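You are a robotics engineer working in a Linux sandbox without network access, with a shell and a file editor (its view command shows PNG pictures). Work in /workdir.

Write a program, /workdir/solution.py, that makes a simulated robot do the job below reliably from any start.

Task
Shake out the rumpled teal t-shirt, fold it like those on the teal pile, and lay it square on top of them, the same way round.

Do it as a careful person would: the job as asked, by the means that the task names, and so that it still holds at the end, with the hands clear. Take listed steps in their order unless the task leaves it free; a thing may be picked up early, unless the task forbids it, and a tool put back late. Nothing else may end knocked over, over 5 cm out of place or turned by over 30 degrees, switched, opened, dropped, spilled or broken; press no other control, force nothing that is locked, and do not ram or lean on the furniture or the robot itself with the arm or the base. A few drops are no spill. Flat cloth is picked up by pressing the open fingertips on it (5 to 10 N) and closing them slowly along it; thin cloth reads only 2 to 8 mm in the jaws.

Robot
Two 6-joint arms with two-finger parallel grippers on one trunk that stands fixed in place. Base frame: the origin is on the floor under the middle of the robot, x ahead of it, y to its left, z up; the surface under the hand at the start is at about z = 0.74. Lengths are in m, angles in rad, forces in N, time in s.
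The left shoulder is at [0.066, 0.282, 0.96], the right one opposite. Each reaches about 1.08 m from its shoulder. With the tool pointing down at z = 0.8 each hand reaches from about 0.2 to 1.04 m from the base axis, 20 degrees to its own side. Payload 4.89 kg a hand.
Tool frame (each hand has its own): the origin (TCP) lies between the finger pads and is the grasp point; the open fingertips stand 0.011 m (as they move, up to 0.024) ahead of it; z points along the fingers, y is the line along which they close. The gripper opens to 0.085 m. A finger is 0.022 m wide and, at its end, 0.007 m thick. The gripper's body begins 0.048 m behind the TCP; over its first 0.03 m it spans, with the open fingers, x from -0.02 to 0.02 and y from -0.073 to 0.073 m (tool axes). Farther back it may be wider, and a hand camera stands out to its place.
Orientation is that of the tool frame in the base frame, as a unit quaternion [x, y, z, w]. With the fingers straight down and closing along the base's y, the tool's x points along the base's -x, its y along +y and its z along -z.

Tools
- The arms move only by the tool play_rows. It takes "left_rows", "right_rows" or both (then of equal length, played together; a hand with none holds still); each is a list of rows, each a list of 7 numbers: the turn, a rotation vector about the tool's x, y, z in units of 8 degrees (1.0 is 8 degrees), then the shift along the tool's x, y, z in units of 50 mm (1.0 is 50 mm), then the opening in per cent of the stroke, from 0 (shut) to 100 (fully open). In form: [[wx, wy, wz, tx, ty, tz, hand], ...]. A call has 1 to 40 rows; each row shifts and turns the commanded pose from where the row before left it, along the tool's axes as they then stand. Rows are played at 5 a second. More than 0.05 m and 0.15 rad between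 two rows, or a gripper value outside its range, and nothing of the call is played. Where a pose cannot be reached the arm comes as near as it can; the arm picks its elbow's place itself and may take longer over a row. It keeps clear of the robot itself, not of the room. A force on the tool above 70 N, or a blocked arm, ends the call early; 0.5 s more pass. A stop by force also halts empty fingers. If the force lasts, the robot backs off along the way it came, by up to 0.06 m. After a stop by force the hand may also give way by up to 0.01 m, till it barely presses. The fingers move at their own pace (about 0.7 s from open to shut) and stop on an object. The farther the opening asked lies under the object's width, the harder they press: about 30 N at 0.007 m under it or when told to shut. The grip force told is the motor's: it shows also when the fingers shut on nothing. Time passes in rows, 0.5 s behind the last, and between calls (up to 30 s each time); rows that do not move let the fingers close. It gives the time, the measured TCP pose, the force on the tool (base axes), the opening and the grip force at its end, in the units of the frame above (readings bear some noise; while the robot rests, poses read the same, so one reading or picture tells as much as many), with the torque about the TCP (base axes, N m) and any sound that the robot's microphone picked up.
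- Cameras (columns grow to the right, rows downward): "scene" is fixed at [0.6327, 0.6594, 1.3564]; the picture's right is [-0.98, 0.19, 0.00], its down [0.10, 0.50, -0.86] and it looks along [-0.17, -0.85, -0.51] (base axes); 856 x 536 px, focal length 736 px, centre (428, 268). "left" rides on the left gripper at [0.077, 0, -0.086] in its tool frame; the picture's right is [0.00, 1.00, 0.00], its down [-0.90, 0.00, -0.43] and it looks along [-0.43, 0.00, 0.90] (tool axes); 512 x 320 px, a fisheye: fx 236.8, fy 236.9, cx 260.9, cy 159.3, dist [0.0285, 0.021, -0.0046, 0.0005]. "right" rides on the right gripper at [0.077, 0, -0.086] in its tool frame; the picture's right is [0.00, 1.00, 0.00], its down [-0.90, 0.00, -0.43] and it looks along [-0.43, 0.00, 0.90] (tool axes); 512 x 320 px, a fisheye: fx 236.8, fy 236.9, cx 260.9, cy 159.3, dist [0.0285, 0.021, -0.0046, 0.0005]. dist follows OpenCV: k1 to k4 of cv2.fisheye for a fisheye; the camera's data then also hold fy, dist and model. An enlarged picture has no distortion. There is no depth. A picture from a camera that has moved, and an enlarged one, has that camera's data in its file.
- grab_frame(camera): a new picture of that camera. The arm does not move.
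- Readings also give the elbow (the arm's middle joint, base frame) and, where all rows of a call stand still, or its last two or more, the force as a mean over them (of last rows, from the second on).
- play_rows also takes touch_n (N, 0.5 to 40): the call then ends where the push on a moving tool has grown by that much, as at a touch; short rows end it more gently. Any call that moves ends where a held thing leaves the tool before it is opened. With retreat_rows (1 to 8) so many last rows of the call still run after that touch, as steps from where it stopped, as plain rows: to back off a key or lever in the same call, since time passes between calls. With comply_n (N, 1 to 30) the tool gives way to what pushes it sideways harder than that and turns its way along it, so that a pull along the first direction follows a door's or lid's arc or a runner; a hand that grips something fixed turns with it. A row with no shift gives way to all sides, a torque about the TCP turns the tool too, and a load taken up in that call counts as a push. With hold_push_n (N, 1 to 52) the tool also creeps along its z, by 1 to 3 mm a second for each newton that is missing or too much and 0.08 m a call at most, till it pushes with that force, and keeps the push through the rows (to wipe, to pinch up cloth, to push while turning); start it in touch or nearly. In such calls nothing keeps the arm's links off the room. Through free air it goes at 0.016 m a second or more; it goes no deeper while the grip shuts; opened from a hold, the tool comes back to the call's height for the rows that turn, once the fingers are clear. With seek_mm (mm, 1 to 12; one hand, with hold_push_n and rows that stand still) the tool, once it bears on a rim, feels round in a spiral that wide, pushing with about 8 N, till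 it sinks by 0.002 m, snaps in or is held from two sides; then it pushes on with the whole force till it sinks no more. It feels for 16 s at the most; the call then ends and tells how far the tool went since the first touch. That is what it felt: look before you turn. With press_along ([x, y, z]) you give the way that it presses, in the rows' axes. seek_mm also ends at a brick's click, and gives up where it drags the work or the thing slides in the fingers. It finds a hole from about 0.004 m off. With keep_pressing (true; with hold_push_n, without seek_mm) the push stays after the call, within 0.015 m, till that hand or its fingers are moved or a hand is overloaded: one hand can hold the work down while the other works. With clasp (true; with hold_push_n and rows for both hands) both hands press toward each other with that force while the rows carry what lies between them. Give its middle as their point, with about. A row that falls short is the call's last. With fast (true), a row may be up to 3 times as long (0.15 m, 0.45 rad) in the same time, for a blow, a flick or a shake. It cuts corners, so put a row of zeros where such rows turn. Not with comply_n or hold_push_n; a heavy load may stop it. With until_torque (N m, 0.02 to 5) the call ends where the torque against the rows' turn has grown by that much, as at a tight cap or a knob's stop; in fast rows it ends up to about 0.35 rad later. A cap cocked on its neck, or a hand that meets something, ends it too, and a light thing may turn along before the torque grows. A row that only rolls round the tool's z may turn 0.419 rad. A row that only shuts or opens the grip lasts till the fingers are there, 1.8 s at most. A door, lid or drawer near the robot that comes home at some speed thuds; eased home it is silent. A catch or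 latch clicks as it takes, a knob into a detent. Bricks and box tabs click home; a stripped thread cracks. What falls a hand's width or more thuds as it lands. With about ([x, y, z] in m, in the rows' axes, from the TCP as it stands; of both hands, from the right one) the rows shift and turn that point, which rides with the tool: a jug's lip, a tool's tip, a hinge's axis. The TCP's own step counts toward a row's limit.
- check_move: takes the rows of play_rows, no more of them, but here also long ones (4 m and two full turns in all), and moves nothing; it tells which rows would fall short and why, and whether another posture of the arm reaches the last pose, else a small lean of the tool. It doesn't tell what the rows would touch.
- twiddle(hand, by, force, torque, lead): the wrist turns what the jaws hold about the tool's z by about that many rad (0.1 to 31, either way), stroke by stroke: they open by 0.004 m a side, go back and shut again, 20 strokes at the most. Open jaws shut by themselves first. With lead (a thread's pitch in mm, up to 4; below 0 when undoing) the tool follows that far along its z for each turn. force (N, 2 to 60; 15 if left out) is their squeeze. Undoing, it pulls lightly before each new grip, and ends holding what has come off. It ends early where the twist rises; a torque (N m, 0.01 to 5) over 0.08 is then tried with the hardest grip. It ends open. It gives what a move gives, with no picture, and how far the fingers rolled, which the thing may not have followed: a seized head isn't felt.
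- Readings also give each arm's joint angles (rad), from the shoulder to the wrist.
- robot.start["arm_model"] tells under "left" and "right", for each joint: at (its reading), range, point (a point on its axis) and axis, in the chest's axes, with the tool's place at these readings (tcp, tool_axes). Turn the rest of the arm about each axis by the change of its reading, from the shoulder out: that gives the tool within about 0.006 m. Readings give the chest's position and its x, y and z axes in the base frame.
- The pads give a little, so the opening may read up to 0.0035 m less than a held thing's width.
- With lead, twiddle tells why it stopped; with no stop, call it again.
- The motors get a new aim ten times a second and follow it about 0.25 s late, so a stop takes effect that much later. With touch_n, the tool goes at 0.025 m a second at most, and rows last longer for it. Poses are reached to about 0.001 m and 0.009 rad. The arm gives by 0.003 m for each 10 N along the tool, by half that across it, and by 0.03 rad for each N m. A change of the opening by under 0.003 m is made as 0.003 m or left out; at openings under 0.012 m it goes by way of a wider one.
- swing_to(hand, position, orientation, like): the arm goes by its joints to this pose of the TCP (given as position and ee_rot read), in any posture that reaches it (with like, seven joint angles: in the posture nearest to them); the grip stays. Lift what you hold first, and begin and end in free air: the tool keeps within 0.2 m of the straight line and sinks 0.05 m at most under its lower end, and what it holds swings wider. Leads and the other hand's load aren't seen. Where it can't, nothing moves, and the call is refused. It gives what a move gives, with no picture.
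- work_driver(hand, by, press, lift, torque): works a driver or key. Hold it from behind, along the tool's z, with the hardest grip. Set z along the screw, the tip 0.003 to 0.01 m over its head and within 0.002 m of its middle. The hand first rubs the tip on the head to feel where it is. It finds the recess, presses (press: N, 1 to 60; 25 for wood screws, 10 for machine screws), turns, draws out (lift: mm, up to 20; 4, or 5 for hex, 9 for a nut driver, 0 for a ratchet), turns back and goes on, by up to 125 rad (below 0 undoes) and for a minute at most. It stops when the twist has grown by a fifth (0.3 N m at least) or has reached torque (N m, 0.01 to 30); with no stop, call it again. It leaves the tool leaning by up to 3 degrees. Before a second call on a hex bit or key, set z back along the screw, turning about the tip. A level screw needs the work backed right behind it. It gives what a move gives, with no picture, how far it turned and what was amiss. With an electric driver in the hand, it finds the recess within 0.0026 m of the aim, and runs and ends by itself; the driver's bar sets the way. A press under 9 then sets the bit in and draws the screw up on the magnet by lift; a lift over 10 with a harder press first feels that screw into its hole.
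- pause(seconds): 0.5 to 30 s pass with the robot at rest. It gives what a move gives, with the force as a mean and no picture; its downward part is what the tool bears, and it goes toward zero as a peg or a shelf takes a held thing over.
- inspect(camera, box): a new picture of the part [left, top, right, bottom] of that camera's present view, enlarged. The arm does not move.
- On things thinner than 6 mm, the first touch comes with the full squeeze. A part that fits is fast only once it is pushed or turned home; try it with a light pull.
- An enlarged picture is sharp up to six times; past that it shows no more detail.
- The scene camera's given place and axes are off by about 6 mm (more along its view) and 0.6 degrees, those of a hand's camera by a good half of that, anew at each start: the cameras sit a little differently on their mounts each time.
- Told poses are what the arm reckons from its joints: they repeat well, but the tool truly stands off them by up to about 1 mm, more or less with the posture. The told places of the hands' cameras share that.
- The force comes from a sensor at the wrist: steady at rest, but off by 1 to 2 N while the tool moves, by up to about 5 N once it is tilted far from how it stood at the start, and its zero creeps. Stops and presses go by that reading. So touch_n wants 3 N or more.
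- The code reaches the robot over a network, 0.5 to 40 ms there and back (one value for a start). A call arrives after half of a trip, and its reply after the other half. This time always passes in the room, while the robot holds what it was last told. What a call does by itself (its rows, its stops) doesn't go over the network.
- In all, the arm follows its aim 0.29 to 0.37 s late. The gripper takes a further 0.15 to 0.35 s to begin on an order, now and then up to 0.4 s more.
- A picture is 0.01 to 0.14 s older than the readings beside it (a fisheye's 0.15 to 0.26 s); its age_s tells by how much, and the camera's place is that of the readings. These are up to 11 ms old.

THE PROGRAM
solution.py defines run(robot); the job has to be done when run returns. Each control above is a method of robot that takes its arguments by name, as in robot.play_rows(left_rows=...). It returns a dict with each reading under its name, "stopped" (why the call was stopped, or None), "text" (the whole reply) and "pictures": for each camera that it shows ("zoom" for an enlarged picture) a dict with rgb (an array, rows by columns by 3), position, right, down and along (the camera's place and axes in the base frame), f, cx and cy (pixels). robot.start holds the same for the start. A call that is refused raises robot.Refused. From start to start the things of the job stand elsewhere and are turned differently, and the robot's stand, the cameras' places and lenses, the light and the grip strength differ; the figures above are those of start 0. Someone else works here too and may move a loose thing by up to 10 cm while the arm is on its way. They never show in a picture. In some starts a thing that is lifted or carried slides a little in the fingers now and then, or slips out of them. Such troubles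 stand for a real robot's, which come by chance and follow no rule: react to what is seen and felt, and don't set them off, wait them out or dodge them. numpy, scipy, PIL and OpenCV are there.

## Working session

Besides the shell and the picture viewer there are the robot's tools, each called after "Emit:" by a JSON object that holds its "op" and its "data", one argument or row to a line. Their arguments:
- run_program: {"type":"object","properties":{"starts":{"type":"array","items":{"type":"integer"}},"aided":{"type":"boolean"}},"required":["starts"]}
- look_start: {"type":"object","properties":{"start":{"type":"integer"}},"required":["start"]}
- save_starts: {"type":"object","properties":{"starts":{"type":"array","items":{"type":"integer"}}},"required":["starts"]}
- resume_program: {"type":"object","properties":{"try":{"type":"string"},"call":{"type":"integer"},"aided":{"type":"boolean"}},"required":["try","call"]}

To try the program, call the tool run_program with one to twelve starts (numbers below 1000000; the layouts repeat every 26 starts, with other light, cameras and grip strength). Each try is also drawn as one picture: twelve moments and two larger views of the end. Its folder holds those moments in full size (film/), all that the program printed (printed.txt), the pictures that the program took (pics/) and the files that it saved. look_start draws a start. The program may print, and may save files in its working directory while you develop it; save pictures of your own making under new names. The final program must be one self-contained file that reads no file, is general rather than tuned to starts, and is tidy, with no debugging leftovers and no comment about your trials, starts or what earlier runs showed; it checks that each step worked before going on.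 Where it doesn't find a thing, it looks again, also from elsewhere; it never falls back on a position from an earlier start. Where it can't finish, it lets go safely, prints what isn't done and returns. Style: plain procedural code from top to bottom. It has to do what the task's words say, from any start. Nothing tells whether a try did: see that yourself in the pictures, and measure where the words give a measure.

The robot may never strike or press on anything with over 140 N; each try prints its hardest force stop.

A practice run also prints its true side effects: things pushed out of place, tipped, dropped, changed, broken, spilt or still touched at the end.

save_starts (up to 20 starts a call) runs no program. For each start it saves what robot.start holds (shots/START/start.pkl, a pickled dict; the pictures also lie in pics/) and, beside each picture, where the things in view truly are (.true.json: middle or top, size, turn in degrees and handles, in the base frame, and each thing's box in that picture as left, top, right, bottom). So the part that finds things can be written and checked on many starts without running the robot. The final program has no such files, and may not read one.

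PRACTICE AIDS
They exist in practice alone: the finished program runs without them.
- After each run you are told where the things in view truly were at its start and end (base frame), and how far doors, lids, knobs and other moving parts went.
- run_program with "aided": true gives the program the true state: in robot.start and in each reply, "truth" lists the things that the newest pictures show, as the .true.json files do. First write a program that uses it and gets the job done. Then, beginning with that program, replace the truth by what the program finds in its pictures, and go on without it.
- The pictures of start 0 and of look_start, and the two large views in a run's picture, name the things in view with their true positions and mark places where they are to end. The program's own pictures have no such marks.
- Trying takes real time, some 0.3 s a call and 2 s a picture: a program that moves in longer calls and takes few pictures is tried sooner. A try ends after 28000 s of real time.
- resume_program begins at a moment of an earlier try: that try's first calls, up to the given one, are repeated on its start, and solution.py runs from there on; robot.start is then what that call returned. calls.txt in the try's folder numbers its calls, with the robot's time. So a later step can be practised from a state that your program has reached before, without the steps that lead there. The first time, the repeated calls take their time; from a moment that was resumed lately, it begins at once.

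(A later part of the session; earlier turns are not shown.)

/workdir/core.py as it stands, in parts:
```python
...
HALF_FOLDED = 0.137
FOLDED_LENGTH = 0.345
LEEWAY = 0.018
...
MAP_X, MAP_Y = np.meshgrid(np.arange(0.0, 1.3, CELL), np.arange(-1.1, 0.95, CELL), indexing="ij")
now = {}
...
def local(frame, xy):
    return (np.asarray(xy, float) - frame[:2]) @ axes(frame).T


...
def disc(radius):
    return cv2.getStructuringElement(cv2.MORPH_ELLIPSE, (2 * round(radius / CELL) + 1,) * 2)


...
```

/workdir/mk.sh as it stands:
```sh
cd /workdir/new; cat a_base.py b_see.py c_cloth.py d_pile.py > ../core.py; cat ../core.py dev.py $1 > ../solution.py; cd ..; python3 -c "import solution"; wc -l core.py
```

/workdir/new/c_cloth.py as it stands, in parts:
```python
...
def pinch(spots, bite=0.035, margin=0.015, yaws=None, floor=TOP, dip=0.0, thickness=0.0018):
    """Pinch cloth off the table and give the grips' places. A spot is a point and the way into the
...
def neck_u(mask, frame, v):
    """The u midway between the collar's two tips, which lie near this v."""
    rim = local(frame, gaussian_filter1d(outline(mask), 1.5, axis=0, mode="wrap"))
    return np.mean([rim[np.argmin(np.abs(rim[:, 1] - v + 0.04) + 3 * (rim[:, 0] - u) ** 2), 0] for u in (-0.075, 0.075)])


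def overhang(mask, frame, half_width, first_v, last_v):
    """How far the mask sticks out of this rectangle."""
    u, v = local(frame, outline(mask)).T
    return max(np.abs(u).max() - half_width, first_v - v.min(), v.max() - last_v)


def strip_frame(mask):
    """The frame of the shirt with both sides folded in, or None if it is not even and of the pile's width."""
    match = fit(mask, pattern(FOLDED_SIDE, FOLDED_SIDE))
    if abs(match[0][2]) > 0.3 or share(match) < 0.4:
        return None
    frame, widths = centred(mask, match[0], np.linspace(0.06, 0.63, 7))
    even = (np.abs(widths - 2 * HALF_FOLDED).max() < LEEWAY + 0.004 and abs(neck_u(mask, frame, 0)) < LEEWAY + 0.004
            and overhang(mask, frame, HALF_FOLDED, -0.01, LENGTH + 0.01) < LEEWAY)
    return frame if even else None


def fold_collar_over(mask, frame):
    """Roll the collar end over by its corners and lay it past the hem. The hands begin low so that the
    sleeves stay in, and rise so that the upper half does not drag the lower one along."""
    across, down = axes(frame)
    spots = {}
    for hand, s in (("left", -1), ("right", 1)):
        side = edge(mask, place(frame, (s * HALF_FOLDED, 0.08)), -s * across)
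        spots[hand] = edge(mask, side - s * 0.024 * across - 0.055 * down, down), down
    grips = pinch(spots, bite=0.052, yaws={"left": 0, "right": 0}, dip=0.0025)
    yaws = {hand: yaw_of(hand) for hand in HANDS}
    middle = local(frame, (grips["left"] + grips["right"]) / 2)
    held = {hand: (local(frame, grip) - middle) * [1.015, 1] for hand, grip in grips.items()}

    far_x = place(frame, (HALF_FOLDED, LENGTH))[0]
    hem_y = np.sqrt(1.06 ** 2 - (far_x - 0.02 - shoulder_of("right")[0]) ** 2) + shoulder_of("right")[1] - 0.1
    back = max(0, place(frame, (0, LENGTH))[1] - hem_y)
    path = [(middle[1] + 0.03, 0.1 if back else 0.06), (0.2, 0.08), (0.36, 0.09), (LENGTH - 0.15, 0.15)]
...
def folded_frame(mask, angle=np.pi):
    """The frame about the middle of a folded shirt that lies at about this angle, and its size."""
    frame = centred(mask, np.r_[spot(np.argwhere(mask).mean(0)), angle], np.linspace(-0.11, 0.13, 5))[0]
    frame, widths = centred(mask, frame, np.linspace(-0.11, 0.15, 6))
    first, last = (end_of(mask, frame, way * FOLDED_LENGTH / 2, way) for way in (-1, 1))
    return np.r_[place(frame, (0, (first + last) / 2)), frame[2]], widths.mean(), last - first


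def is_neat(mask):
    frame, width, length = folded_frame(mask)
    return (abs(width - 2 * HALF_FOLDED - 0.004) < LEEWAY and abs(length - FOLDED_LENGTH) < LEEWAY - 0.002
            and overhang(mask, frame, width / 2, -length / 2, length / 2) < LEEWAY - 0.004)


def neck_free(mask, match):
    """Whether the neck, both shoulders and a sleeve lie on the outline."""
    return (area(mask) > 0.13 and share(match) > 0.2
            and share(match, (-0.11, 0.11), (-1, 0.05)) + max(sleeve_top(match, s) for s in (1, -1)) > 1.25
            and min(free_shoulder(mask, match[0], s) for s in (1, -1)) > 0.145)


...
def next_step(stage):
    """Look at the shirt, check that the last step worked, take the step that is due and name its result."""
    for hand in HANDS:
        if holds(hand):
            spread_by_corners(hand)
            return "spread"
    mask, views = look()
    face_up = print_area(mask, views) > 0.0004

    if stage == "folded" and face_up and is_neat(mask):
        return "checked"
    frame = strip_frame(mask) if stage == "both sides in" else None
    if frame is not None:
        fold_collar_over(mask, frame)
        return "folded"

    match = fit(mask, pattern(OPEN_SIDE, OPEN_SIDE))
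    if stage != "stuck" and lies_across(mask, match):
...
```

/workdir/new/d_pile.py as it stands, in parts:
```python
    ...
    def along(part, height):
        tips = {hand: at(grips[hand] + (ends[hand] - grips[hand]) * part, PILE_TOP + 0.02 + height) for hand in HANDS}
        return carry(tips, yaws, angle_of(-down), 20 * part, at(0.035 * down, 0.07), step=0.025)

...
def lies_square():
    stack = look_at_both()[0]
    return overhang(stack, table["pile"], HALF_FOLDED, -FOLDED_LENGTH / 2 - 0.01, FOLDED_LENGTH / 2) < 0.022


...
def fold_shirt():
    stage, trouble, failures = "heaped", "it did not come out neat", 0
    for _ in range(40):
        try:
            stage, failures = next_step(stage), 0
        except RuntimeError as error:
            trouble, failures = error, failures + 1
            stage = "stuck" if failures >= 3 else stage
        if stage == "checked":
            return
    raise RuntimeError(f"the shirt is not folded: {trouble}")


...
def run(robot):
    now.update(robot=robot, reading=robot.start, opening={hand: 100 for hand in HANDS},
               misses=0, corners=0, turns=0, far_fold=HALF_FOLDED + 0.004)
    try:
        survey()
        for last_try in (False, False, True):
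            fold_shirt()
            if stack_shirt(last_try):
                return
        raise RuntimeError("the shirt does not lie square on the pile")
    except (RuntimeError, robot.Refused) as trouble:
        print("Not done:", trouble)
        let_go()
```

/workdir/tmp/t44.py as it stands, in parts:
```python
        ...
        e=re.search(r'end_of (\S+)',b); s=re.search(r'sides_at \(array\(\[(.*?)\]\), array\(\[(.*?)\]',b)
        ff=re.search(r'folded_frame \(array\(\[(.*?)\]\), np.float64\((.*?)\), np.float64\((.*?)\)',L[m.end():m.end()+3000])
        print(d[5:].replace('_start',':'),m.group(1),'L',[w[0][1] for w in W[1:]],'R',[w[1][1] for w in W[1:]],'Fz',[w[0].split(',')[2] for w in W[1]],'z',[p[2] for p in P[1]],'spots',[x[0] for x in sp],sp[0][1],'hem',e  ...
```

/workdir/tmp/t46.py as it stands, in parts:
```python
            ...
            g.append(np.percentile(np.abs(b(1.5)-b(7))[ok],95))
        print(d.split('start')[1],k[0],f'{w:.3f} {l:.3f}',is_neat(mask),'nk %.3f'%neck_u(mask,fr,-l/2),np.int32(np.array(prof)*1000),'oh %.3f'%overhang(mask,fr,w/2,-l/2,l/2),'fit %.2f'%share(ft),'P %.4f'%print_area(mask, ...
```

```bash
cd /workdir; python3 - <<'E'
p='new/c_cloth.py'; s=open(p).read()
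i=s.index("def is_neat(mask):"); j=s.index("def neck_free(")
s=s[:i]+'''def creases(mask, frame, views):
    """How strongly creases shade the plain cloth below the neck of a folded shirt."""
    inner = cv2.erode(mask, disc(0.018)) & (local(frame, np.dstack([MAP_X, MAP_Y]))[..., 1] > -0.07)
    shades = [0.0]
    for view in views:
        plain = np.float32(inner & cv2.erode(np.uint8(view["teal"]), disc(0.012)))
        fine, coarse = (cv2.GaussianBlur(np.log(view["rgb"][..., 1]) * plain, (0, 0), blur)
                        / (cv2.GaussianBlur(plain, (0, 0), blur) + 1e-6) for blur in (1.5, 7))
        shades.extend(np.abs(fine - coarse)[plain > 0])
    return np.percentile(shades, 95)


def is_neat(mask, views):
    """Whether the folded shirt is square, of the pile's size and smooth, with its collar in the middle.
    Shades may also come from the light or the grain, so their bound eases with each well-shaped fold."""
    frame, width, length = folded_frame(mask)
    shaped = (abs(width - 2 * HALF_FOLDED - 0.004) < LEEWAY and abs(length - FOLDED_LENGTH - 0.002) < LEEWAY - 0.002
              and abs(neck_u(mask, frame, -length / 2)) < LEEWAY
              and overhang(mask, frame, width / 2, -length / 2, length / 2) < LEEWAY - 0.004)
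    now["shade"] += 0.012 * shaped
    return shaped and creases(mask, frame, views) < now["shade"]


'''+s[j:]
s=s.replace('face_up and is_neat(mask):','face_up and is_neat(mask, views):')
s=s.replace("abs(neck_u(mask, frame, 0)) < LEEWAY + 0.004","abs(neck_u(mask, frame, 0)) < LEEWAY - 0.003")
s=s.replace('grips = pinch(spots, bite=0.052, yaws={"left": 0, "right": 0}, dip=0.0025)','grips = pinch(spots, bite=0.052, yaws={"left": 0, "right": 0}, dip=0.0025, thickness=0.003)')
s=s.replace('''    """Roll the collar end over by its corners and lay it past the hem. The hands begin low so that the
    sleeves stay in, and rise so that the upper half does not drag the lower one along."""''','''    """Pinch the collar end's corners deeply enough to hold the folded-in sides too, roll it over and lay it
    past the hem. The hands begin low so that the sleeves stay in, and rise so that the upper half does
    not drag the lower one along."""''')
open(p,'w').write(s)
p='new/d_pile.py'; s=open(p).read()
s=s.replace("for _ in range(40):","for _ in range(60):").replace("FOLDED_LENGTH / 2) < 0.022","FOLDED_LENGTH / 2) < LEEWAY + 0.002")
s=s.replace("misses=0, corners=0, turns=0, far_fold","misses=0, corners=0, turns=0, shade=0.056, far_fold")
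open(p,'w').write(s)
E
sh mk.sh; sed -i 's/,is_neat(mask),/,(now.update(shade=0.056),is_neat(mask,vs),round(creases(mask,fr,vs),3))[1:],/' tmp/t46.py; python3 tmp/t46.py 024 025 026 027 | sed 's/np.float64//; s/np.//' | cut -c1-70; grep -n "is_neat\|strip_frame" tmp/mock.py | head; (timeout 500 python3 tmp/mock.py 0:8 > tmp/mk1.txt 2>&1 & timeout 500 python3 tmp/mock.py 8:16 > tmp/mk2.txt 2>&1; wait); cat tmp/mk1.txt tmp/mk2.txt | cut -c1-170
```

```text
1238 core.py
100 133 0.288 0.372 (False_, (0.044)) nk -0.004 [ 3 -6 26  6 13] oh 0.
81 104 0.270 0.342 (True_, (0.039)) nk -0.002 [ 5 -4 -1  5 17] oh 0.01
87 104 0.295 0.342 (True_, (0.05)) nk -0.011 [  5 -11   6  11  26] oh 
95 134 0.279 0.334 (False_, (0.076)) nk -0.007 [-1 -8 12 10 26] oh 0.0
105 112 0.271 0.337 (True_, (0.049)) nk -0.007 [ 6 -2 11  2 30] oh 0.0
106 112 0.287 0.350 (True_, (0.056)) nk -0.007 [  0 -12  15  12  22] o
108 167 0.290 0.330 (False_, (0.088)) nk -0.016 [-11 -14   7  15  33] 
111 133 0.290 0.344 (True_, (0.057)) nk -0.014 [-1 -4  7  5 13] oh 0.0
114 210 0.289 0.340 (True_, (0.032)) nk -0.012 [ 1 -6  6  6 18] oh 0.0
116 162 0.289 0.339 (True_, (0.04)) nk -0.005 [10 -7 13  7 26] oh 0.00
144 191 0.297 0.337 (False_, (0.16)) nk -0.003 [ 0 -2  6  2 25] oh 0.0
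144 411 0.305 0.331 (False_, (0.167)) nk -0.018 [ 0 -3  2  5 21] oh 0.
145 104 0.296 0.346 (False_, (0.054)) nk -0.007 [ 8 -3 -2  2 13] oh 0.
145 213 0.291 0.345 (True_, (0.059)) nk -0.007 [ 5 -1 16  1 15] oh 0.0
146 111 0.282 0.328 (False_, (0.049)) nk -0.000 [-1 -3 -2  3 28] oh 0.
146 202 0.290 0.337 (True_, (0.04)) nk 0.002 [ 8 -2 12  2 23] oh 0.006
148 112 0.282 0.340 (True_, (0.042)) nk -0.011 [ -1 -13  10  13  11] o
149 134 0.283 0.357 (True_, (0.039)) nk -0.002 [13 -4 16  5 21] oh 0.0
150 140 0.289 0.350 (True_, (0.058)) nk -0.004 [ 6 -4 11  5 21] oh 0.0
151 112 0.293 0.357 (True_, (0.037)) nk -0.006 [ 7 -9 12 11 26] oh 0.0
152 160 0.278 0.350 (True_, (0.032)) nk -0.006 [ 3 -8 13  8 13] oh 0.0
153 111 0.299 0.319 (False_, (0.049)) nk -0.021 [-13  -2   2   3   2] 
153 275 0.288 0.336 (True_, (0.064)) nk -0.006 [12 -2 11  2 20] oh 0.0
154 241 0.279 0.360 (True_, (0.028)) nk 0.002 [12 -4 15  5 20] oh 0.00
155 188 0.270 0.332 (False_, (0.095)) nk 0.011 [ 0 -4  8  5 18] oh 0.0
146 14 0.277 0.350 (True_, (0.025)) nk -0.006 [16 -4  8  5 18] oh 0.00
0.44 0.12 -1 t 204 calls 160 spread_by_c spread_by_s turn_over turn_over fold_near_s fold_collar push_pile turn_pile draw_onto_p turn_pile push_pile
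0.44 -0.17 1 t 195 calls 150 spread_by_c spread_by_s turn_over fold_near_s fold_collar push_pile turn_pile draw_onto_p turn_pile push_pile
0.54 0.03 1 t 190 calls 150 spread_by_c spread_by_s turn_over fold_near_s fold_collar push_pile turn_pile draw_onto_p turn_pile push_pile
0.49 0.19 -1 t 202 calls 160 spread_by_c spread_by_s turn_over turn_over fold_near_s fold_collar push_pile turn_pile draw_onto_p turn_pile push_pile
0.29 -0.02 1 t 191 calls 150 spread_by_c spread_by_s turn_over fold_near_s fold_collar push_pile turn_pile draw_onto_p turn_pile push_pile
0.19 0.17 -1 t 201 calls 160 spread_by_c spread_by_s turn_over turn_over fold_near_s fold_collar push_pile turn_pile draw_onto_p turn_pile push_pile
0.44 -0.02 -1 t 207 calls 160 spread_by_c spread_by_s turn_over turn_over fold_near_s fold_collar push_pile turn_pile draw_onto_p turn_pile push_pile
0.44 0.03 1 t 191 calls 150 spread_by_c spread_by_s turn_over fold_near_s fold_collar push_pile turn_pile draw_onto_p turn_pile push_pile
0.49 -0.02 1 t 192 calls 150 spread_by_c spread_by_s turn_over fold_near_s fold_collar push_pile turn_pile draw_onto_p turn_pile push_pile
0.49 0.08 1 t 189 calls 150 spread_by_c spread_by_s turn_over fold_near_s fold_collar push_pile turn_pile draw_onto_p turn_pile push_pile
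0.39 -0.02 1 t 192 calls 150 spread_by_c spread_by_s turn_over fold_near_s fold_collar push_pile turn_pile draw_onto_p turn_pile push_pile
0.39 0.03 -1 t 205 calls 160 spread_by_c spread_by_s turn_over turn_over fold_near_s fold_collar push_pile turn_pile draw_onto_p turn_pile push_pile
0.39 0.08 1 t 190 calls 150 spread_by_c spread_by_s turn_over fold_near_s fold_collar push_pile turn_pile draw_onto_p turn_pile push_pile
0.34 0.03 1 t 191 calls 150 spread_by_c spread_by_s turn_over fold_near_s fold_collar push_pile turn_pile draw_onto_p turn_pile push_pile
0.34 0.08 -1 t 204 calls 160 spread_by_c spread_by_s turn_over turn_over fold_near_s fold_collar push_pile turn_pile draw_onto_p turn_pile push_pile
0.29 0.08 1 t 189 calls 150 spread_by_c spread_by_s turn_over fold_near_s fold_collar push_pile turn_pile draw_onto_p turn_pile push_pile
```

```bash
cd /workdir; cp core.py solution.py; python3 -m pyflakes solution.py 2>&1 | head; grep -n "open(\|print(" solution.py
```

```text
python3.13: No module named pyflakes
1237:        print("Not done:", trouble)
```

Emit:
{"op": "run_program", "data": {
  "starts": [208,211,213,214,216,217,219,221,222,225,230,233]
}}

```text
start 208: the program ran to its end; ended at 299 s after 171 calls; force stops 0; side effects: none; picture: runs/028_start208/film.png
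truly, at the start (base frame, m): teal t-shirt middle [0.628, -0.004, 0.785], its own corners (two of the hem, then the upper outer ends) [[0.626, -0.016, 0.795], [0.713, 0.008, 0.741], [0.65, -0.019, 0.741], [0.625, 0.122, 0.741]], the middle of its top edge [0.632, 0.034, 0.744], 13% lying open
truly, at the end (base frame, m): teal t-shirt middle [0.623, -0.48, 0.79], its own corners (two of the hem, then the upper outer ends) [[0.753, -0.434, 0.788], [0.746, -0.521, 0.785], [0.703, -0.416, 0.796], [0.695, -0.512, 0.784]], the middle of its top edge [0.804, -0.493, 0.781], 28% lying open

start 211: the program ran to its end; ended at 561 s after 289 calls; force stops 0; side effects: none; picture: runs/028_start211/film.png
truly, at the start (base frame, m): teal t-shirt middle [0.716, 0.117, 0.785], its own corners (two of the hem, then the upper outer ends) [[0.717, 0.105, 0.795], [0.797, 0.148, 0.741], [0.741, 0.108, 0.741], [0.686, 0.239, 0.741]], the middle of its top edge [0.711, 0.156, 0.744], 13% lying open; folded teal t-shirt middle [0.741, -0.384, 0.769], turned -89.0 degrees; folded teal t-shirt middle [0.758, -0.379, 0.749], turned -91.0 degrees
truly, at the end (base frame, m): teal t-shirt middle [0.721, -0.379, 0.791], its own corners (two of the hem, then the upper outer ends) [[0.842, -0.331, 0.787], [0.847, -0.422, 0.785], [0.794, -0.319, 0.793], [0.775, -0.353, 0.785]], the middle of its top edge [0.901, -0.387, 0.781], 29% lying open

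start 213: the program ran to its end; ended at 1321 s after 622 calls; force stops 0; side effects: none; picture: runs/028_start213/film.png
truly, at the start (base frame, m): teal t-shirt middle [0.689, -0.073, 0.785], its own corners (two of the hem, then the upper outer ends) [[0.692, -0.085, 0.795], [0.763, -0.028, 0.741], [0.716, -0.077, 0.741], [0.637, 0.041, 0.741]], the middle of its top edge [0.678, -0.036, 0.744], 13% lying open; folded teal t-shirt middle [0.741, -0.584, 0.769], turned -89.0 degrees; folded teal t-shirt middle [0.758, -0.579, 0.749], turned -91.0 degrees
truly, at the end (base frame, m): teal t-shirt middle [0.727, -0.588, 0.79], its own corners (two of the hem, then the upper outer ends) [[0.867, -0.491, 0.789], [0.853, -0.625, 0.785], [0.801, -0.532, 0.79], [0.773, -0.6, 0.784]], the middle of its top edge [0.91, -0.569, 0.781], 29% lying open

start 214: the program ran to its end; ended at 573 s after 295 calls; force stops 0; side effects: none; picture: runs/028_start214/film.png
truly, at the start (base frame, m): teal t-shirt middle [0.651, 0.057, 0.785], its own corners (two of the hem, then the upper outer ends) [[0.651, 0.045, 0.795], [0.732, 0.086, 0.741], [0.676, 0.047, 0.741], [0.623, 0.18, 0.741]], the middle of its top edge [0.647, 0.095, 0.744], 13% lying open
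truly, at the end (base frame, m): teal t-shirt middle [0.66, -0.434, 0.791], its own corners (two of the hem, then the upper outer ends) [[0.776, -0.379, 0.79], [0.771, -0.465, 0.786], [0.742, -0.381, 0.797], [0.718, -0.403, 0.784]], the middle of its top edge [0.839, -0.453, 0.781], 29% lying open

start 216: the program ran to its end; ended at 499 s after 248 calls; force stops 0; side effects: none; picture: runs/028_start216/film.png
truly, at the start (base frame, m): teal t-shirt middle [0.698, -0.022, 0.785], its own corners (two of the hem, then the upper outer ends) [[0.702, -0.033, 0.795], [0.766, 0.031, 0.741], [0.725, -0.023, 0.741], [0.634, 0.086, 0.741]], the middle of its top edge [0.682, 0.013, 0.744], 13% lying open; folded teal t-shirt middle [0.691, -0.534, 0.769], turned -89.0 degrees; folded teal t-shirt middle [0.708, -0.529, 0.749], turned -91.0 degrees
truly, at the end (base frame, m): teal t-shirt middle [0.668, -0.529, 0.791], its own corners (two of the hem, then the upper outer ends) [[0.795, -0.459, 0.792], [0.789, -0.57, 0.785], [0.745, -0.456, 0.797], [0.731, -0.574, 0.79]], the middle of its top edge [0.844, -0.551, 0.781], 28% lying open

start 217: the program ran to its end; ended at 283 s after 160 calls; force stops 0; side effects: none; picture: runs/028_start217/film.png
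truly, at the start (base frame, m): teal t-shirt middle [0.38, 0.178, 0.785], its own corners (two of the hem, then the upper outer ends) [[0.38, 0.166, 0.795], [0.463, 0.203, 0.741], [0.405, 0.167, 0.741], [0.358, 0.302, 0.741]], the middle of its top edge [0.378, 0.217, 0.744], 13% lying open
truly, at the end (base frame, m): teal t-shirt middle [0.429, -0.379, 0.791], its own corners (two of the hem, then the upper outer ends) [[0.55, -0.31, 0.79], [0.564, -0.411, 0.786], [0.497, -0.312, 0.804], [0.508, -0.398, 0.788]], the middle of its top edge [0.609, -0.375, 0.781], 27% lying open

start 219: the program ran to its end; ended at 1632 s after 768 calls; force stops 0; side effects: none; picture: runs/028_start219/film.png
truly, at the start (base frame, m): teal t-shirt middle [0.754, 0.069, 0.785], its own corners (two of the hem, then the upper outer ends) [[0.76, 0.058, 0.795], [0.818, 0.128, 0.741], [0.781, 0.07, 0.741], [0.68, 0.171, 0.741]], the middle of its top edge [0.736, 0.103, 0.744], 13% lying open; folded teal t-shirt middle [0.741, -0.484, 0.769], turned -89.0 degrees; folded teal t-shirt middle [0.758, -0.479, 0.749], turned -91.0 degrees
truly, at the end (base frame, m): teal t-shirt middle [0.813, 0.051, 0.744], its own corners (two of the hem, then the upper outer ends) [[0.649, 0.423, 0.742], [0.895, 0.384, 0.754], [0.771, -0.142, 0.75], [0.513, -0.11, 0.741]], the middle of its top edge [0.852, -0.255, 0.742], 75% lying open; folded teal t-shirt middle [0.741, -0.484, 0.769], turned -89.0 degrees; folded teal t-shirt middle [0.758, -0.479, 0.749], turned -91.0 degrees
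Not done: the shirt is not folded: the cloth's edge is not where it was expected

start 221: the program ran to its end; ended at 789 s after 390 calls; force stops 0; side effects: none; picture: runs/028_start221/film.png
truly, at the start (base frame, m): teal t-shirt middle [0.525, -0.085, 0.785], its own corners (two of the hem, then the upper outer ends) [[0.528, -0.097, 0.795], [0.602, -0.046, 0.741], [0.551, -0.091, 0.741], [0.482, 0.033, 0.741]], the middle of its top edge [0.517, -0.048, 0.744], 13% lying open; folded teal t-shirt middle [0.541, -0.584, 0.769], turned -89.0 degrees; folded teal t-shirt middle [0.558, -0.579, 0.749], turned -91.0 degrees
truly, at the end (base frame, m): teal t-shirt middle [0.515, -0.579, 0.791], its own corners (two of the hem, then the upper outer ends) [[0.631, -0.471, 0.789], [0.634, -0.625, 0.786], [0.591, -0.523, 0.804], [0.561, -0.545, 0.784]], the middle of its top edge [0.697, -0.584, 0.781], 30% lying open

start 222: the program ran to its end; ended at 885 s after 436 calls; force stops 0; side effects: none; picture: runs/028_start222/film.png
truly, at the start (base frame, m): teal t-shirt middle [0.568, -0.006, 0.785], its own corners (two of the hem, then the upper outer ends) [[0.566, -0.018, 0.795], [0.654, 0.0, 0.741], [0.59, -0.022, 0.741], [0.573, 0.119, 0.741]], the middle of its top edge [0.575, 0.032, 0.744], 13% lying open; folded teal t-shirt middle [0.541, -0.484, 0.769], turned -89.0 degrees; folded teal t-shirt middle [0.558, -0.479, 0.749], turned -91.0 degrees
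truly, at the end (base frame, m): teal t-shirt middle [0.527, -0.472, 0.791], its own corners (two of the hem, then the upper outer ends) [[0.662, -0.431, 0.787], [0.648, -0.543, 0.785], [0.597, -0.389, 0.795], [0.593, -0.517, 0.794]], the middle of its top edge [0.713, -0.482, 0.781], 28% lying open

start 225: the program ran to its end; ended at 356 s after 191 calls; force stops 0; side effects: none; picture: runs/028_start225/film.png
truly, at the start (base frame, m): teal t-shirt middle [0.723, -0.039, 0.785], its own corners (two of the hem, then the upper outer ends) [[0.723, -0.051, 0.795], [0.808, -0.021, 0.741], [0.747, -0.052, 0.741], [0.712, 0.086, 0.741]], the middle of its top edge [0.725, -0.001, 0.744], 13% lying open
truly, at the end (base frame, m): teal t-shirt middle [0.774, -0.525, 0.791], its own corners (two of the hem, then the upper outer ends) [[0.895, -0.482, 0.788], [0.907, -0.56, 0.786], [0.843, -0.476, 0.805], [0.792, -0.43, 0.788]], the middle of its top edge [0.949, -0.516, 0.781], 28% lying open

start 230: the program ran to its end; ended at 331 s after 184 calls; force stops 0; side effects: none; picture: runs/028_start230/film.png
truly, at the start (base frame, m): teal t-shirt middle [0.704, -0.236, 0.785], its own corners (two of the hem, then the upper outer ends) [[0.702, -0.247, 0.795], [0.789, -0.222, 0.741], [0.727, -0.25, 0.741], [0.699, -0.11, 0.741]], the middle of its top edge [0.707, -0.197, 0.744], 13% lying open; folded teal t-shirt middle [0.691, -0.734, 0.769], turned -89.0 degrees; folded teal t-shirt middle [0.708, -0.729, 0.749], turned -91.0 degrees
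truly, at the end (base frame, m): teal t-shirt middle [0.674, -0.736, 0.791], its own corners (two of the hem, then the upper outer ends) [[0.789, -0.691, 0.788], [0.796, -0.79, 0.785], [0.756, -0.684, 0.804], [0.75, -0.747, 0.786]], the middle of its top edge [0.861, -0.729, 0.781], 29% lying open

start 233: the program ran to its end; ended at 438 s after 227 calls; force stops 0; side effects: none; picture: runs/028_start233/film.png
truly, at the start (base frame, m): teal t-shirt middle [0.679, 0.141, 0.785], its own corners (two of the hem, then the upper outer ends) [[0.675, 0.13, 0.795], [0.766, 0.136, 0.741], [0.699, 0.122, 0.741], [0.701, 0.265, 0.741]], the middle of its top edge [0.691, 0.178, 0.744], 13% lying open; folded teal t-shirt middle [0.691, -0.434, 0.769], turned -89.0 degrees; folded teal t-shirt middle [0.708, -0.429, 0.749], turned -91.0 degrees
truly, at the end (base frame, m): teal t-shirt middle [0.667, -0.425, 0.791], its own corners (two of the hem, then the upper outer ends) [[0.783, -0.377, 0.789], [0.794, -0.469, 0.785], [0.738, -0.359, 0.8], [0.74, -0.419, 0.784]], the middle of its top edge [0.838, -0.434, 0.781], 28% lying open
```

```bash
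cd /workdir && python3 tmp/t41.py 028 208 211 213 214 216 217 221 222 225 230 233; ls tmp/m1.png; cmp core.py solution.py && echo same
```

```text
tmp/m1.png
same
```

View /workdir/tmp/m1.png

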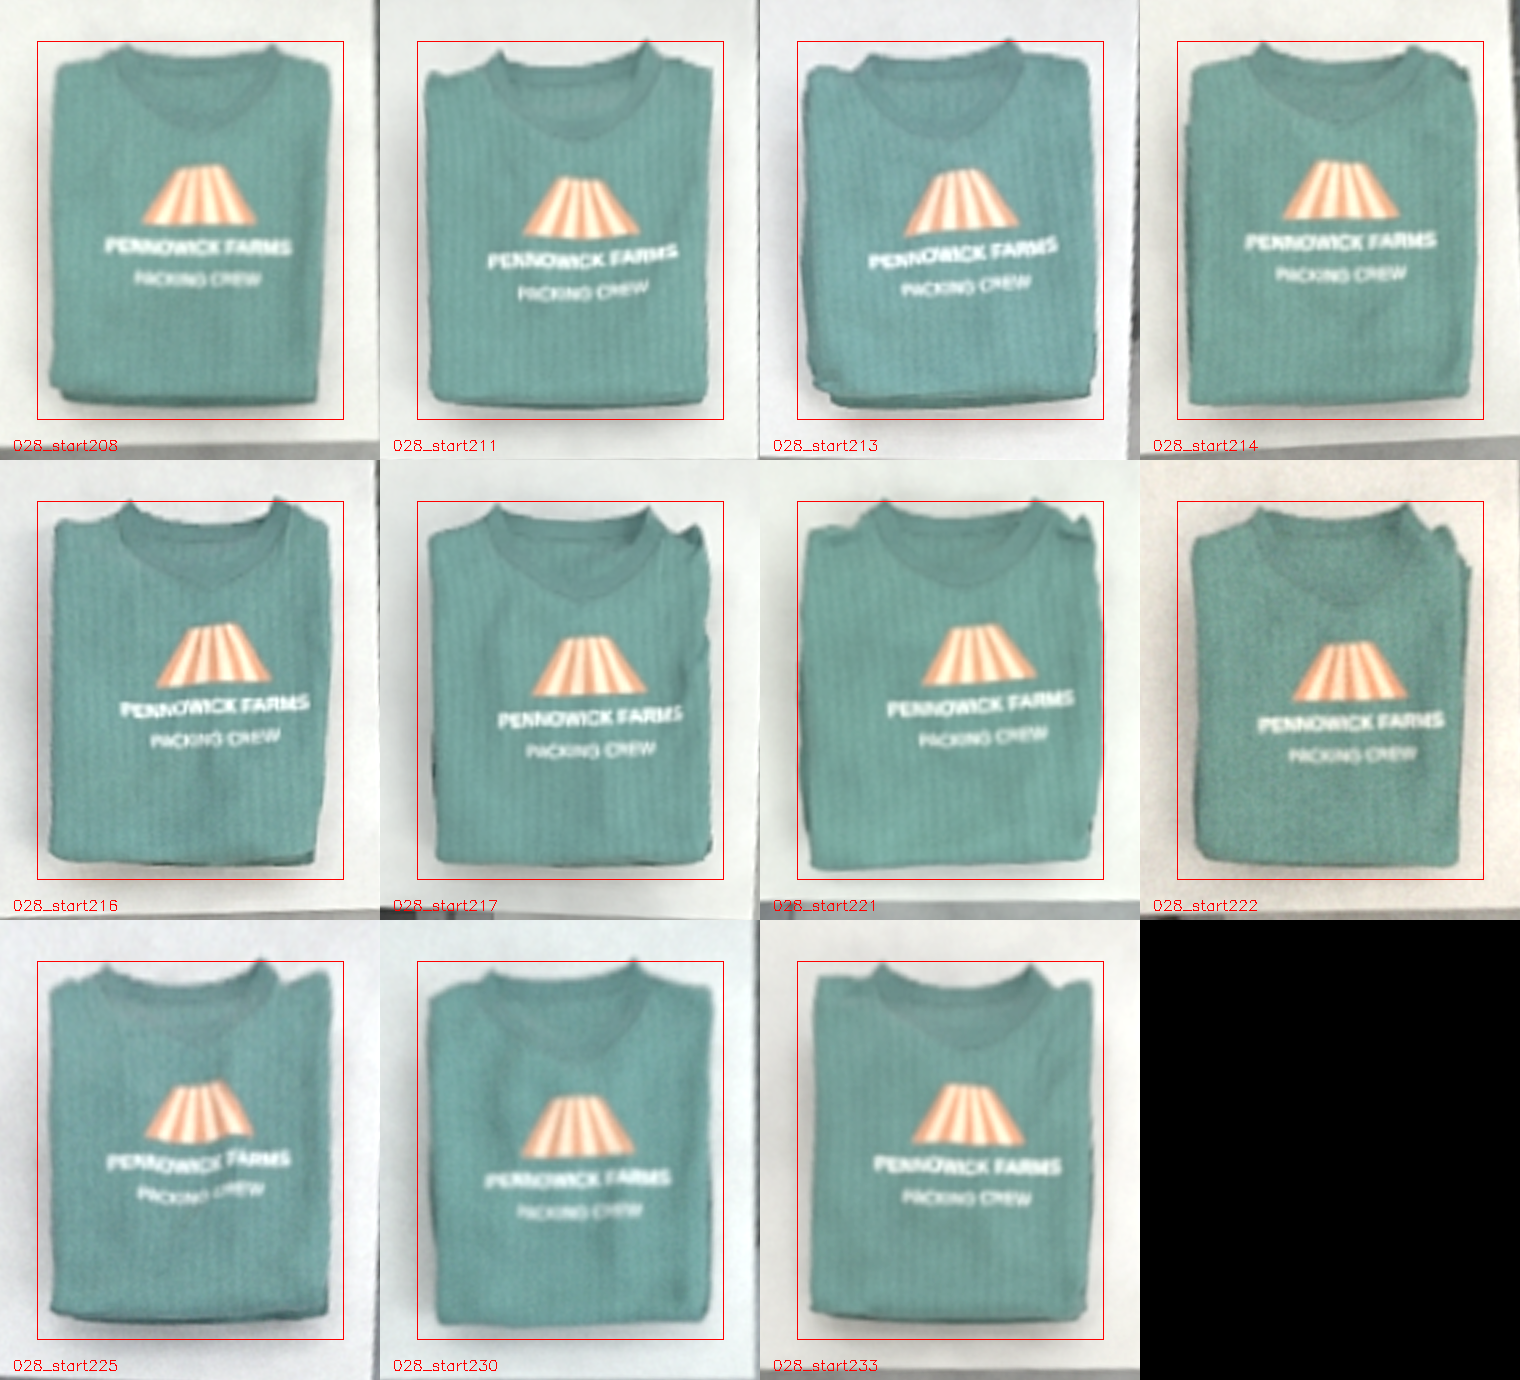

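```bash
cd /workdir && cat tmp/t41.py; ls runs/028_start219 runs/028_start225; for s in 208 211 213 214 216 217 219 221 222 225 230 233; do echo "== $s"; cat runs/028_start$s/printed.txt | tail -5; grep -c -i "left the\|slip" runs/028_start$s/calls.txt; done; head -5 runs/028_start219/calls.txt
```

```text
# final stacks from the last hand picture of a run
src=open('/workdir/tmp/t32.py').read().split("if __name__")[0]; exec(src)
import sys,json,re
from PIL import Image
ts=[]
for d in sorted(glob.glob(f'runs/{sys.argv[1]}_start*')):
    if sys.argv[2:] and d.split('start')[1] not in sys.argv[2:]: continue
    f=sorted(glob.glob(d+'/pics/*_right.json'))[-1]
    p=json.load(open(f)); p['rgb']=np.array(Image.open(f[:-5]+'.png').convert('RGB'))
    cam=np.array(p['position'])
    X,Y=np.meshgrid(np.arange(0.15,1.1,0.004),np.arange(cam[1]-0.3,cam[1]+0.3,0.004),indexing='ij')
    a,b=project(p,np.dstack([X,Y,np.full_like(X,0.79)])); im=cv2.remap(p['rgb'],a,b,cv2.INTER_LINEAR).astype(float)
    r,g,bl=np.moveaxis(im,-1,0); m=np.uint8((g-r>0.11*(g+r))&(bl<1.12*g)); m=cv2.morphologyEx(m,cv2.MORPH_CLOSE,np.ones((9,9),np.uint8)); m=cv2.morphologyEx(m,cv2.MORPH_OPEN,np.ones((9,9),np.uint8))
    cs=cv2.findContours(m,cv2.RETR_EXTERNAL,cv2.CHAIN_APPROX_NONE)[0]
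    if not cs: continue
    (j,i),_,an=cv2.minAreaRect(max(cs,key=cv2.contourArea)); c=(0.15+i*0.004,cam[1]-0.3+j*0.004); an=(an+45)%90-45
    U,V=np.meshgrid(np.arange(-0.19,0.19,0.001),np.arange(-0.23,0.23,0.001))
    xy=place(np.r_[c,np.radians(90-an)],np.dstack([-U,V])); a,b=project(p,np.dstack([xy,np.full_like(U,0.79)]))
    im=cv2.remap(p['rgb'],a,b,cv2.INTER_CUBIC); im=np.uint8(255*np.clip(im/np.percentile(im,95)*0.95,0,1)**0.7)
    cv2.rectangle(im,(190-138-15,230-174-15),(190+138+15,230+174+15),(255,0,0),1)
    cv2.putText(im,d[5:],(12,450),0,0.5,(255,0,0),1); ts.append(im)
sheet(ts,4)
runs/028_start219:
calls.txt
film
film.png
pics
printed.txt
solution.py

runs/028_start225:
calls.txt
film
film.png
pics
printed.txt
solution.py
== 208
0
== 211
0
== 213
0
== 214
0
== 216
0
== 217
0
== 219
Not done: the shirt is not folded: the cloth's edge is not where it was expected
0
== 221
0
== 222
0
== 225
0
== 230
0
== 233
0
1 2.1 s play_rows
2 3.1 s pause
3 3.1 s grab_frame
4 3.1 s grab_frame
5 4.4 s play_rows
```

View /workdir/runs/028_start219/film.png

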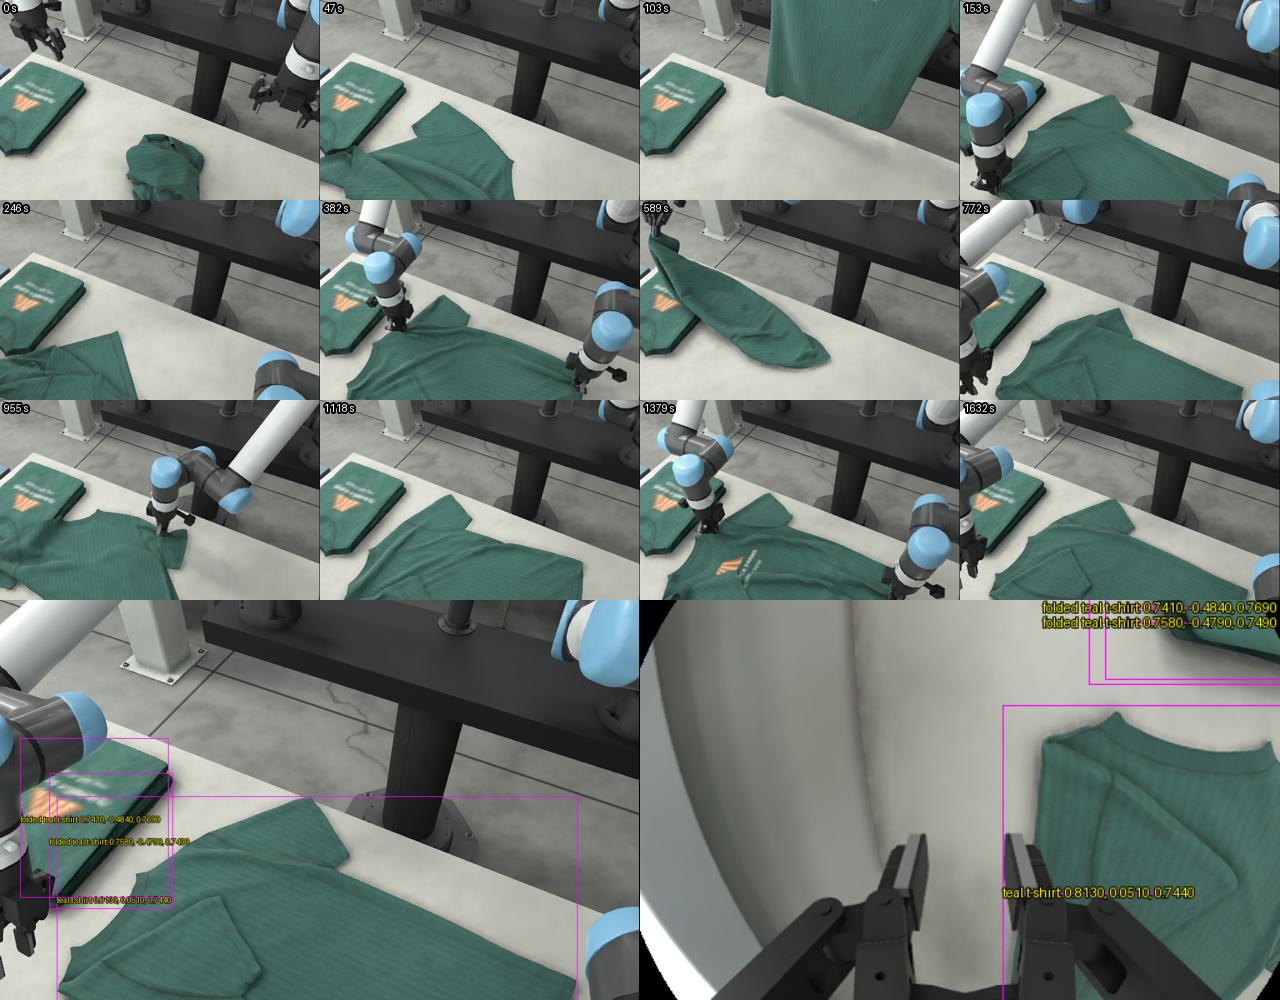

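View /workdir/runs/028_start225/film.png

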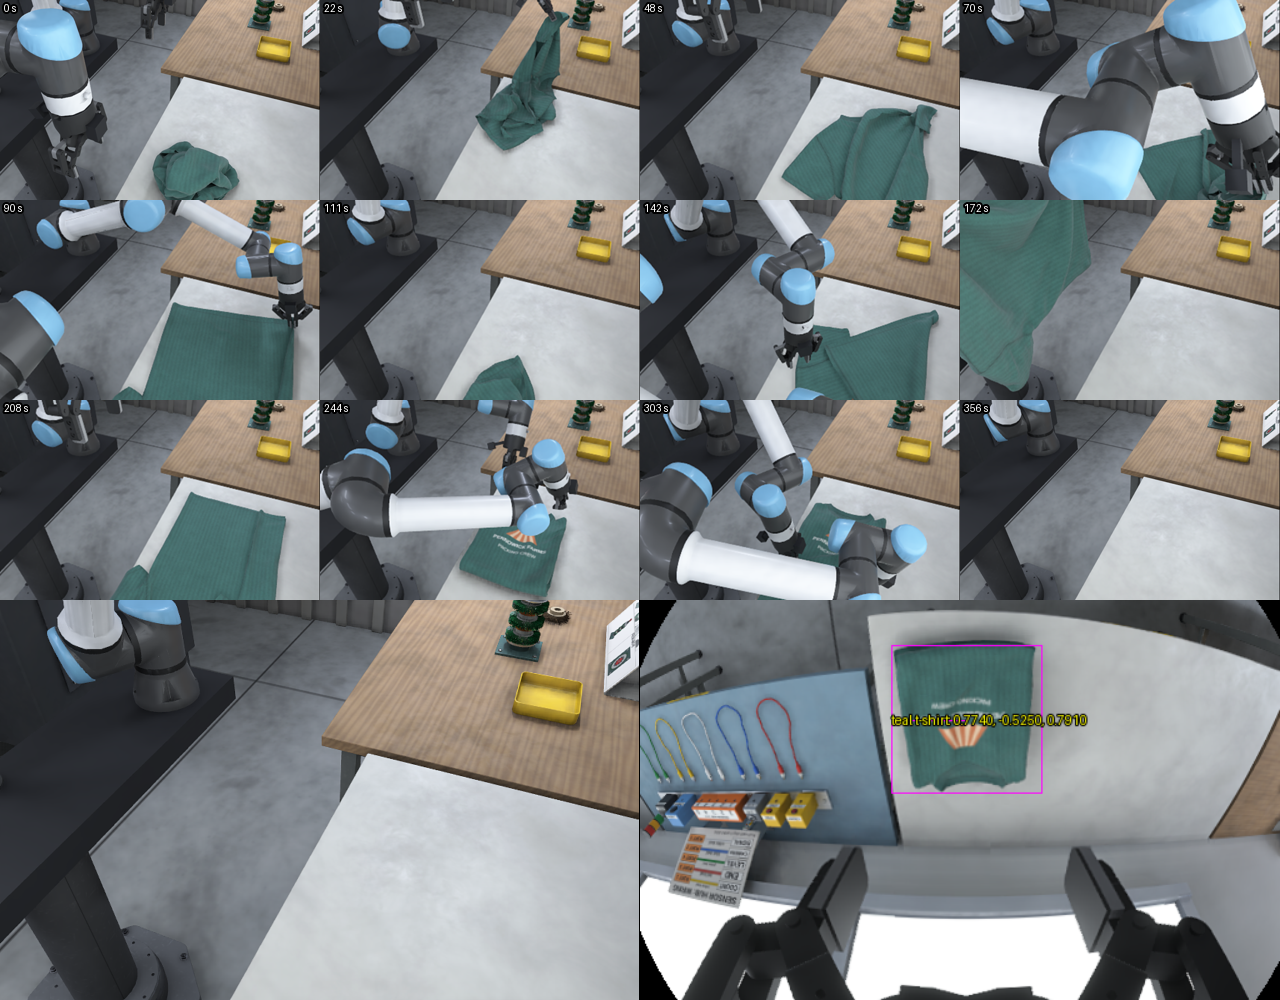

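```bash
cd /workdir && for s in 208 211 213 214 216 217 219 221 222 225 230 233; do echo "== $s $(wc -l < runs/028_start$s/calls.txt) calls"; cut -d' ' -f4- runs/028_start$s/calls.txt | sort | uniq -c | sort -rn | head -12; done; ls runs/028_start219/pics | head -20; ls runs/028_start219/pics | wc -l; cat tmp/t32.py | head -30
```

```text
== 208 171 calls
    115 play_rows
     33 grab_frame
     23 pause
== 211 289 calls
    194 play_rows
     57 grab_frame
     38 pause
== 213 622 calls
    423 play_rows
    121 grab_frame
     78 pause
== 214 295 calls
    202 play_rows
     56 grab_frame
     37 pause
== 216 248 calls
    171 play_rows
     46 grab_frame
     31 pause
== 217 160 calls
    106 play_rows
     32 grab_frame
     22 pause
== 219 768 calls
    523 play_rows
    153 grab_frame
     92 pause
== 221 390 calls
    272 play_rows
     71 grab_frame
     47 pause
== 222 436 calls
    305 play_rows
     79 grab_frame
     52 pause
== 225 191 calls
    130 play_rows
     36 grab_frame
     25 pause
== 230 184 calls
    124 play_rows
     36 grab_frame
     24 pause
== 233 227 calls
    154 play_rows
     44 grab_frame
     29 pause
000_left.json
000_left.png
000_right.json
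000_right.png
000_scene.json
000_scene.png
003_left.json
003_left.png
004_right.json
004_right.png
008_right.json
008_right.png
011_left.json
011_left.png
012_right.json
012_right.png
022_right.json
022_right.png
036_left.json
036_left.png
312
exec(open('/workdir/tmp/off.py').read())
def hi(fn,z,c,ang,size=0.5,res=0.001):
    d=pickle.load(open(fn,'rb')); out=[]
    for h,p in d['pics'].items():
        U,V=np.meshgrid(np.arange(-size/2+0.06,size/2-0.06,res),np.arange(-size/2,size/2,res))
        xy=place(np.r_[c,ang],np.dstack([-U,V]))
        a,b=project(p,np.dstack([xy,np.full_like(U,z)]))
        im=cv2.remap(p['rgb'],a,b,cv2.INTER_CUBIC); im=np.uint8(255*np.clip(im/np.percentile(im,95)*0.95,0,1)**0.7)
        for k in range(-20,21,5):
            cv2.line(im,(0,int(size/2/res+k*0.01/res)),(8,int(size/2/res+k*0.01/res)),(255,0,0)); cv2.line(im,(int((size/2-0.06)/res+k*0.01/res),0),(int((size/2-0.06)/res+k*0.01/res),8),(255,0,0))
        cv2.putText(im,fn[-20:-9],(12,490),0,0.5,(255,0,0),1); out.append(im)
    return out
if __name__=='__main__':
    r='runs/023_start60/%03d_look.pkl'
    print(sorted(int(f[-12:-9]) for f in glob.glob('runs/023_start60/*.pkl')))
    ts=hi(r%100,0.775,(0.691,-0.534),np.pi/2)+hi(r%130,0.775,(0.624,-0.148),3.151)+hi(r%130,0.75,(0.619,0.236),3.18)+hi(r%137,0.785,(0.624,-0.148),3.151)+hi(r%156,0.785,(0.672,-0.217),np.pi/2)+hi(r%196,0.785,(0.674,-0.543),np.pi/2)
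    r='runs/023_start69/%03d_look.pkl'
    print(sorted(int(f[-12:-9]) for f in glob.glob('runs/023_start69/*.pkl')))
    ts+=hi(r%134,0.775,(0.746,-0.25),3.174)+hi(r%141,0.785,(0.746,-0.25),3.174)
    sheet(ts,4)
```

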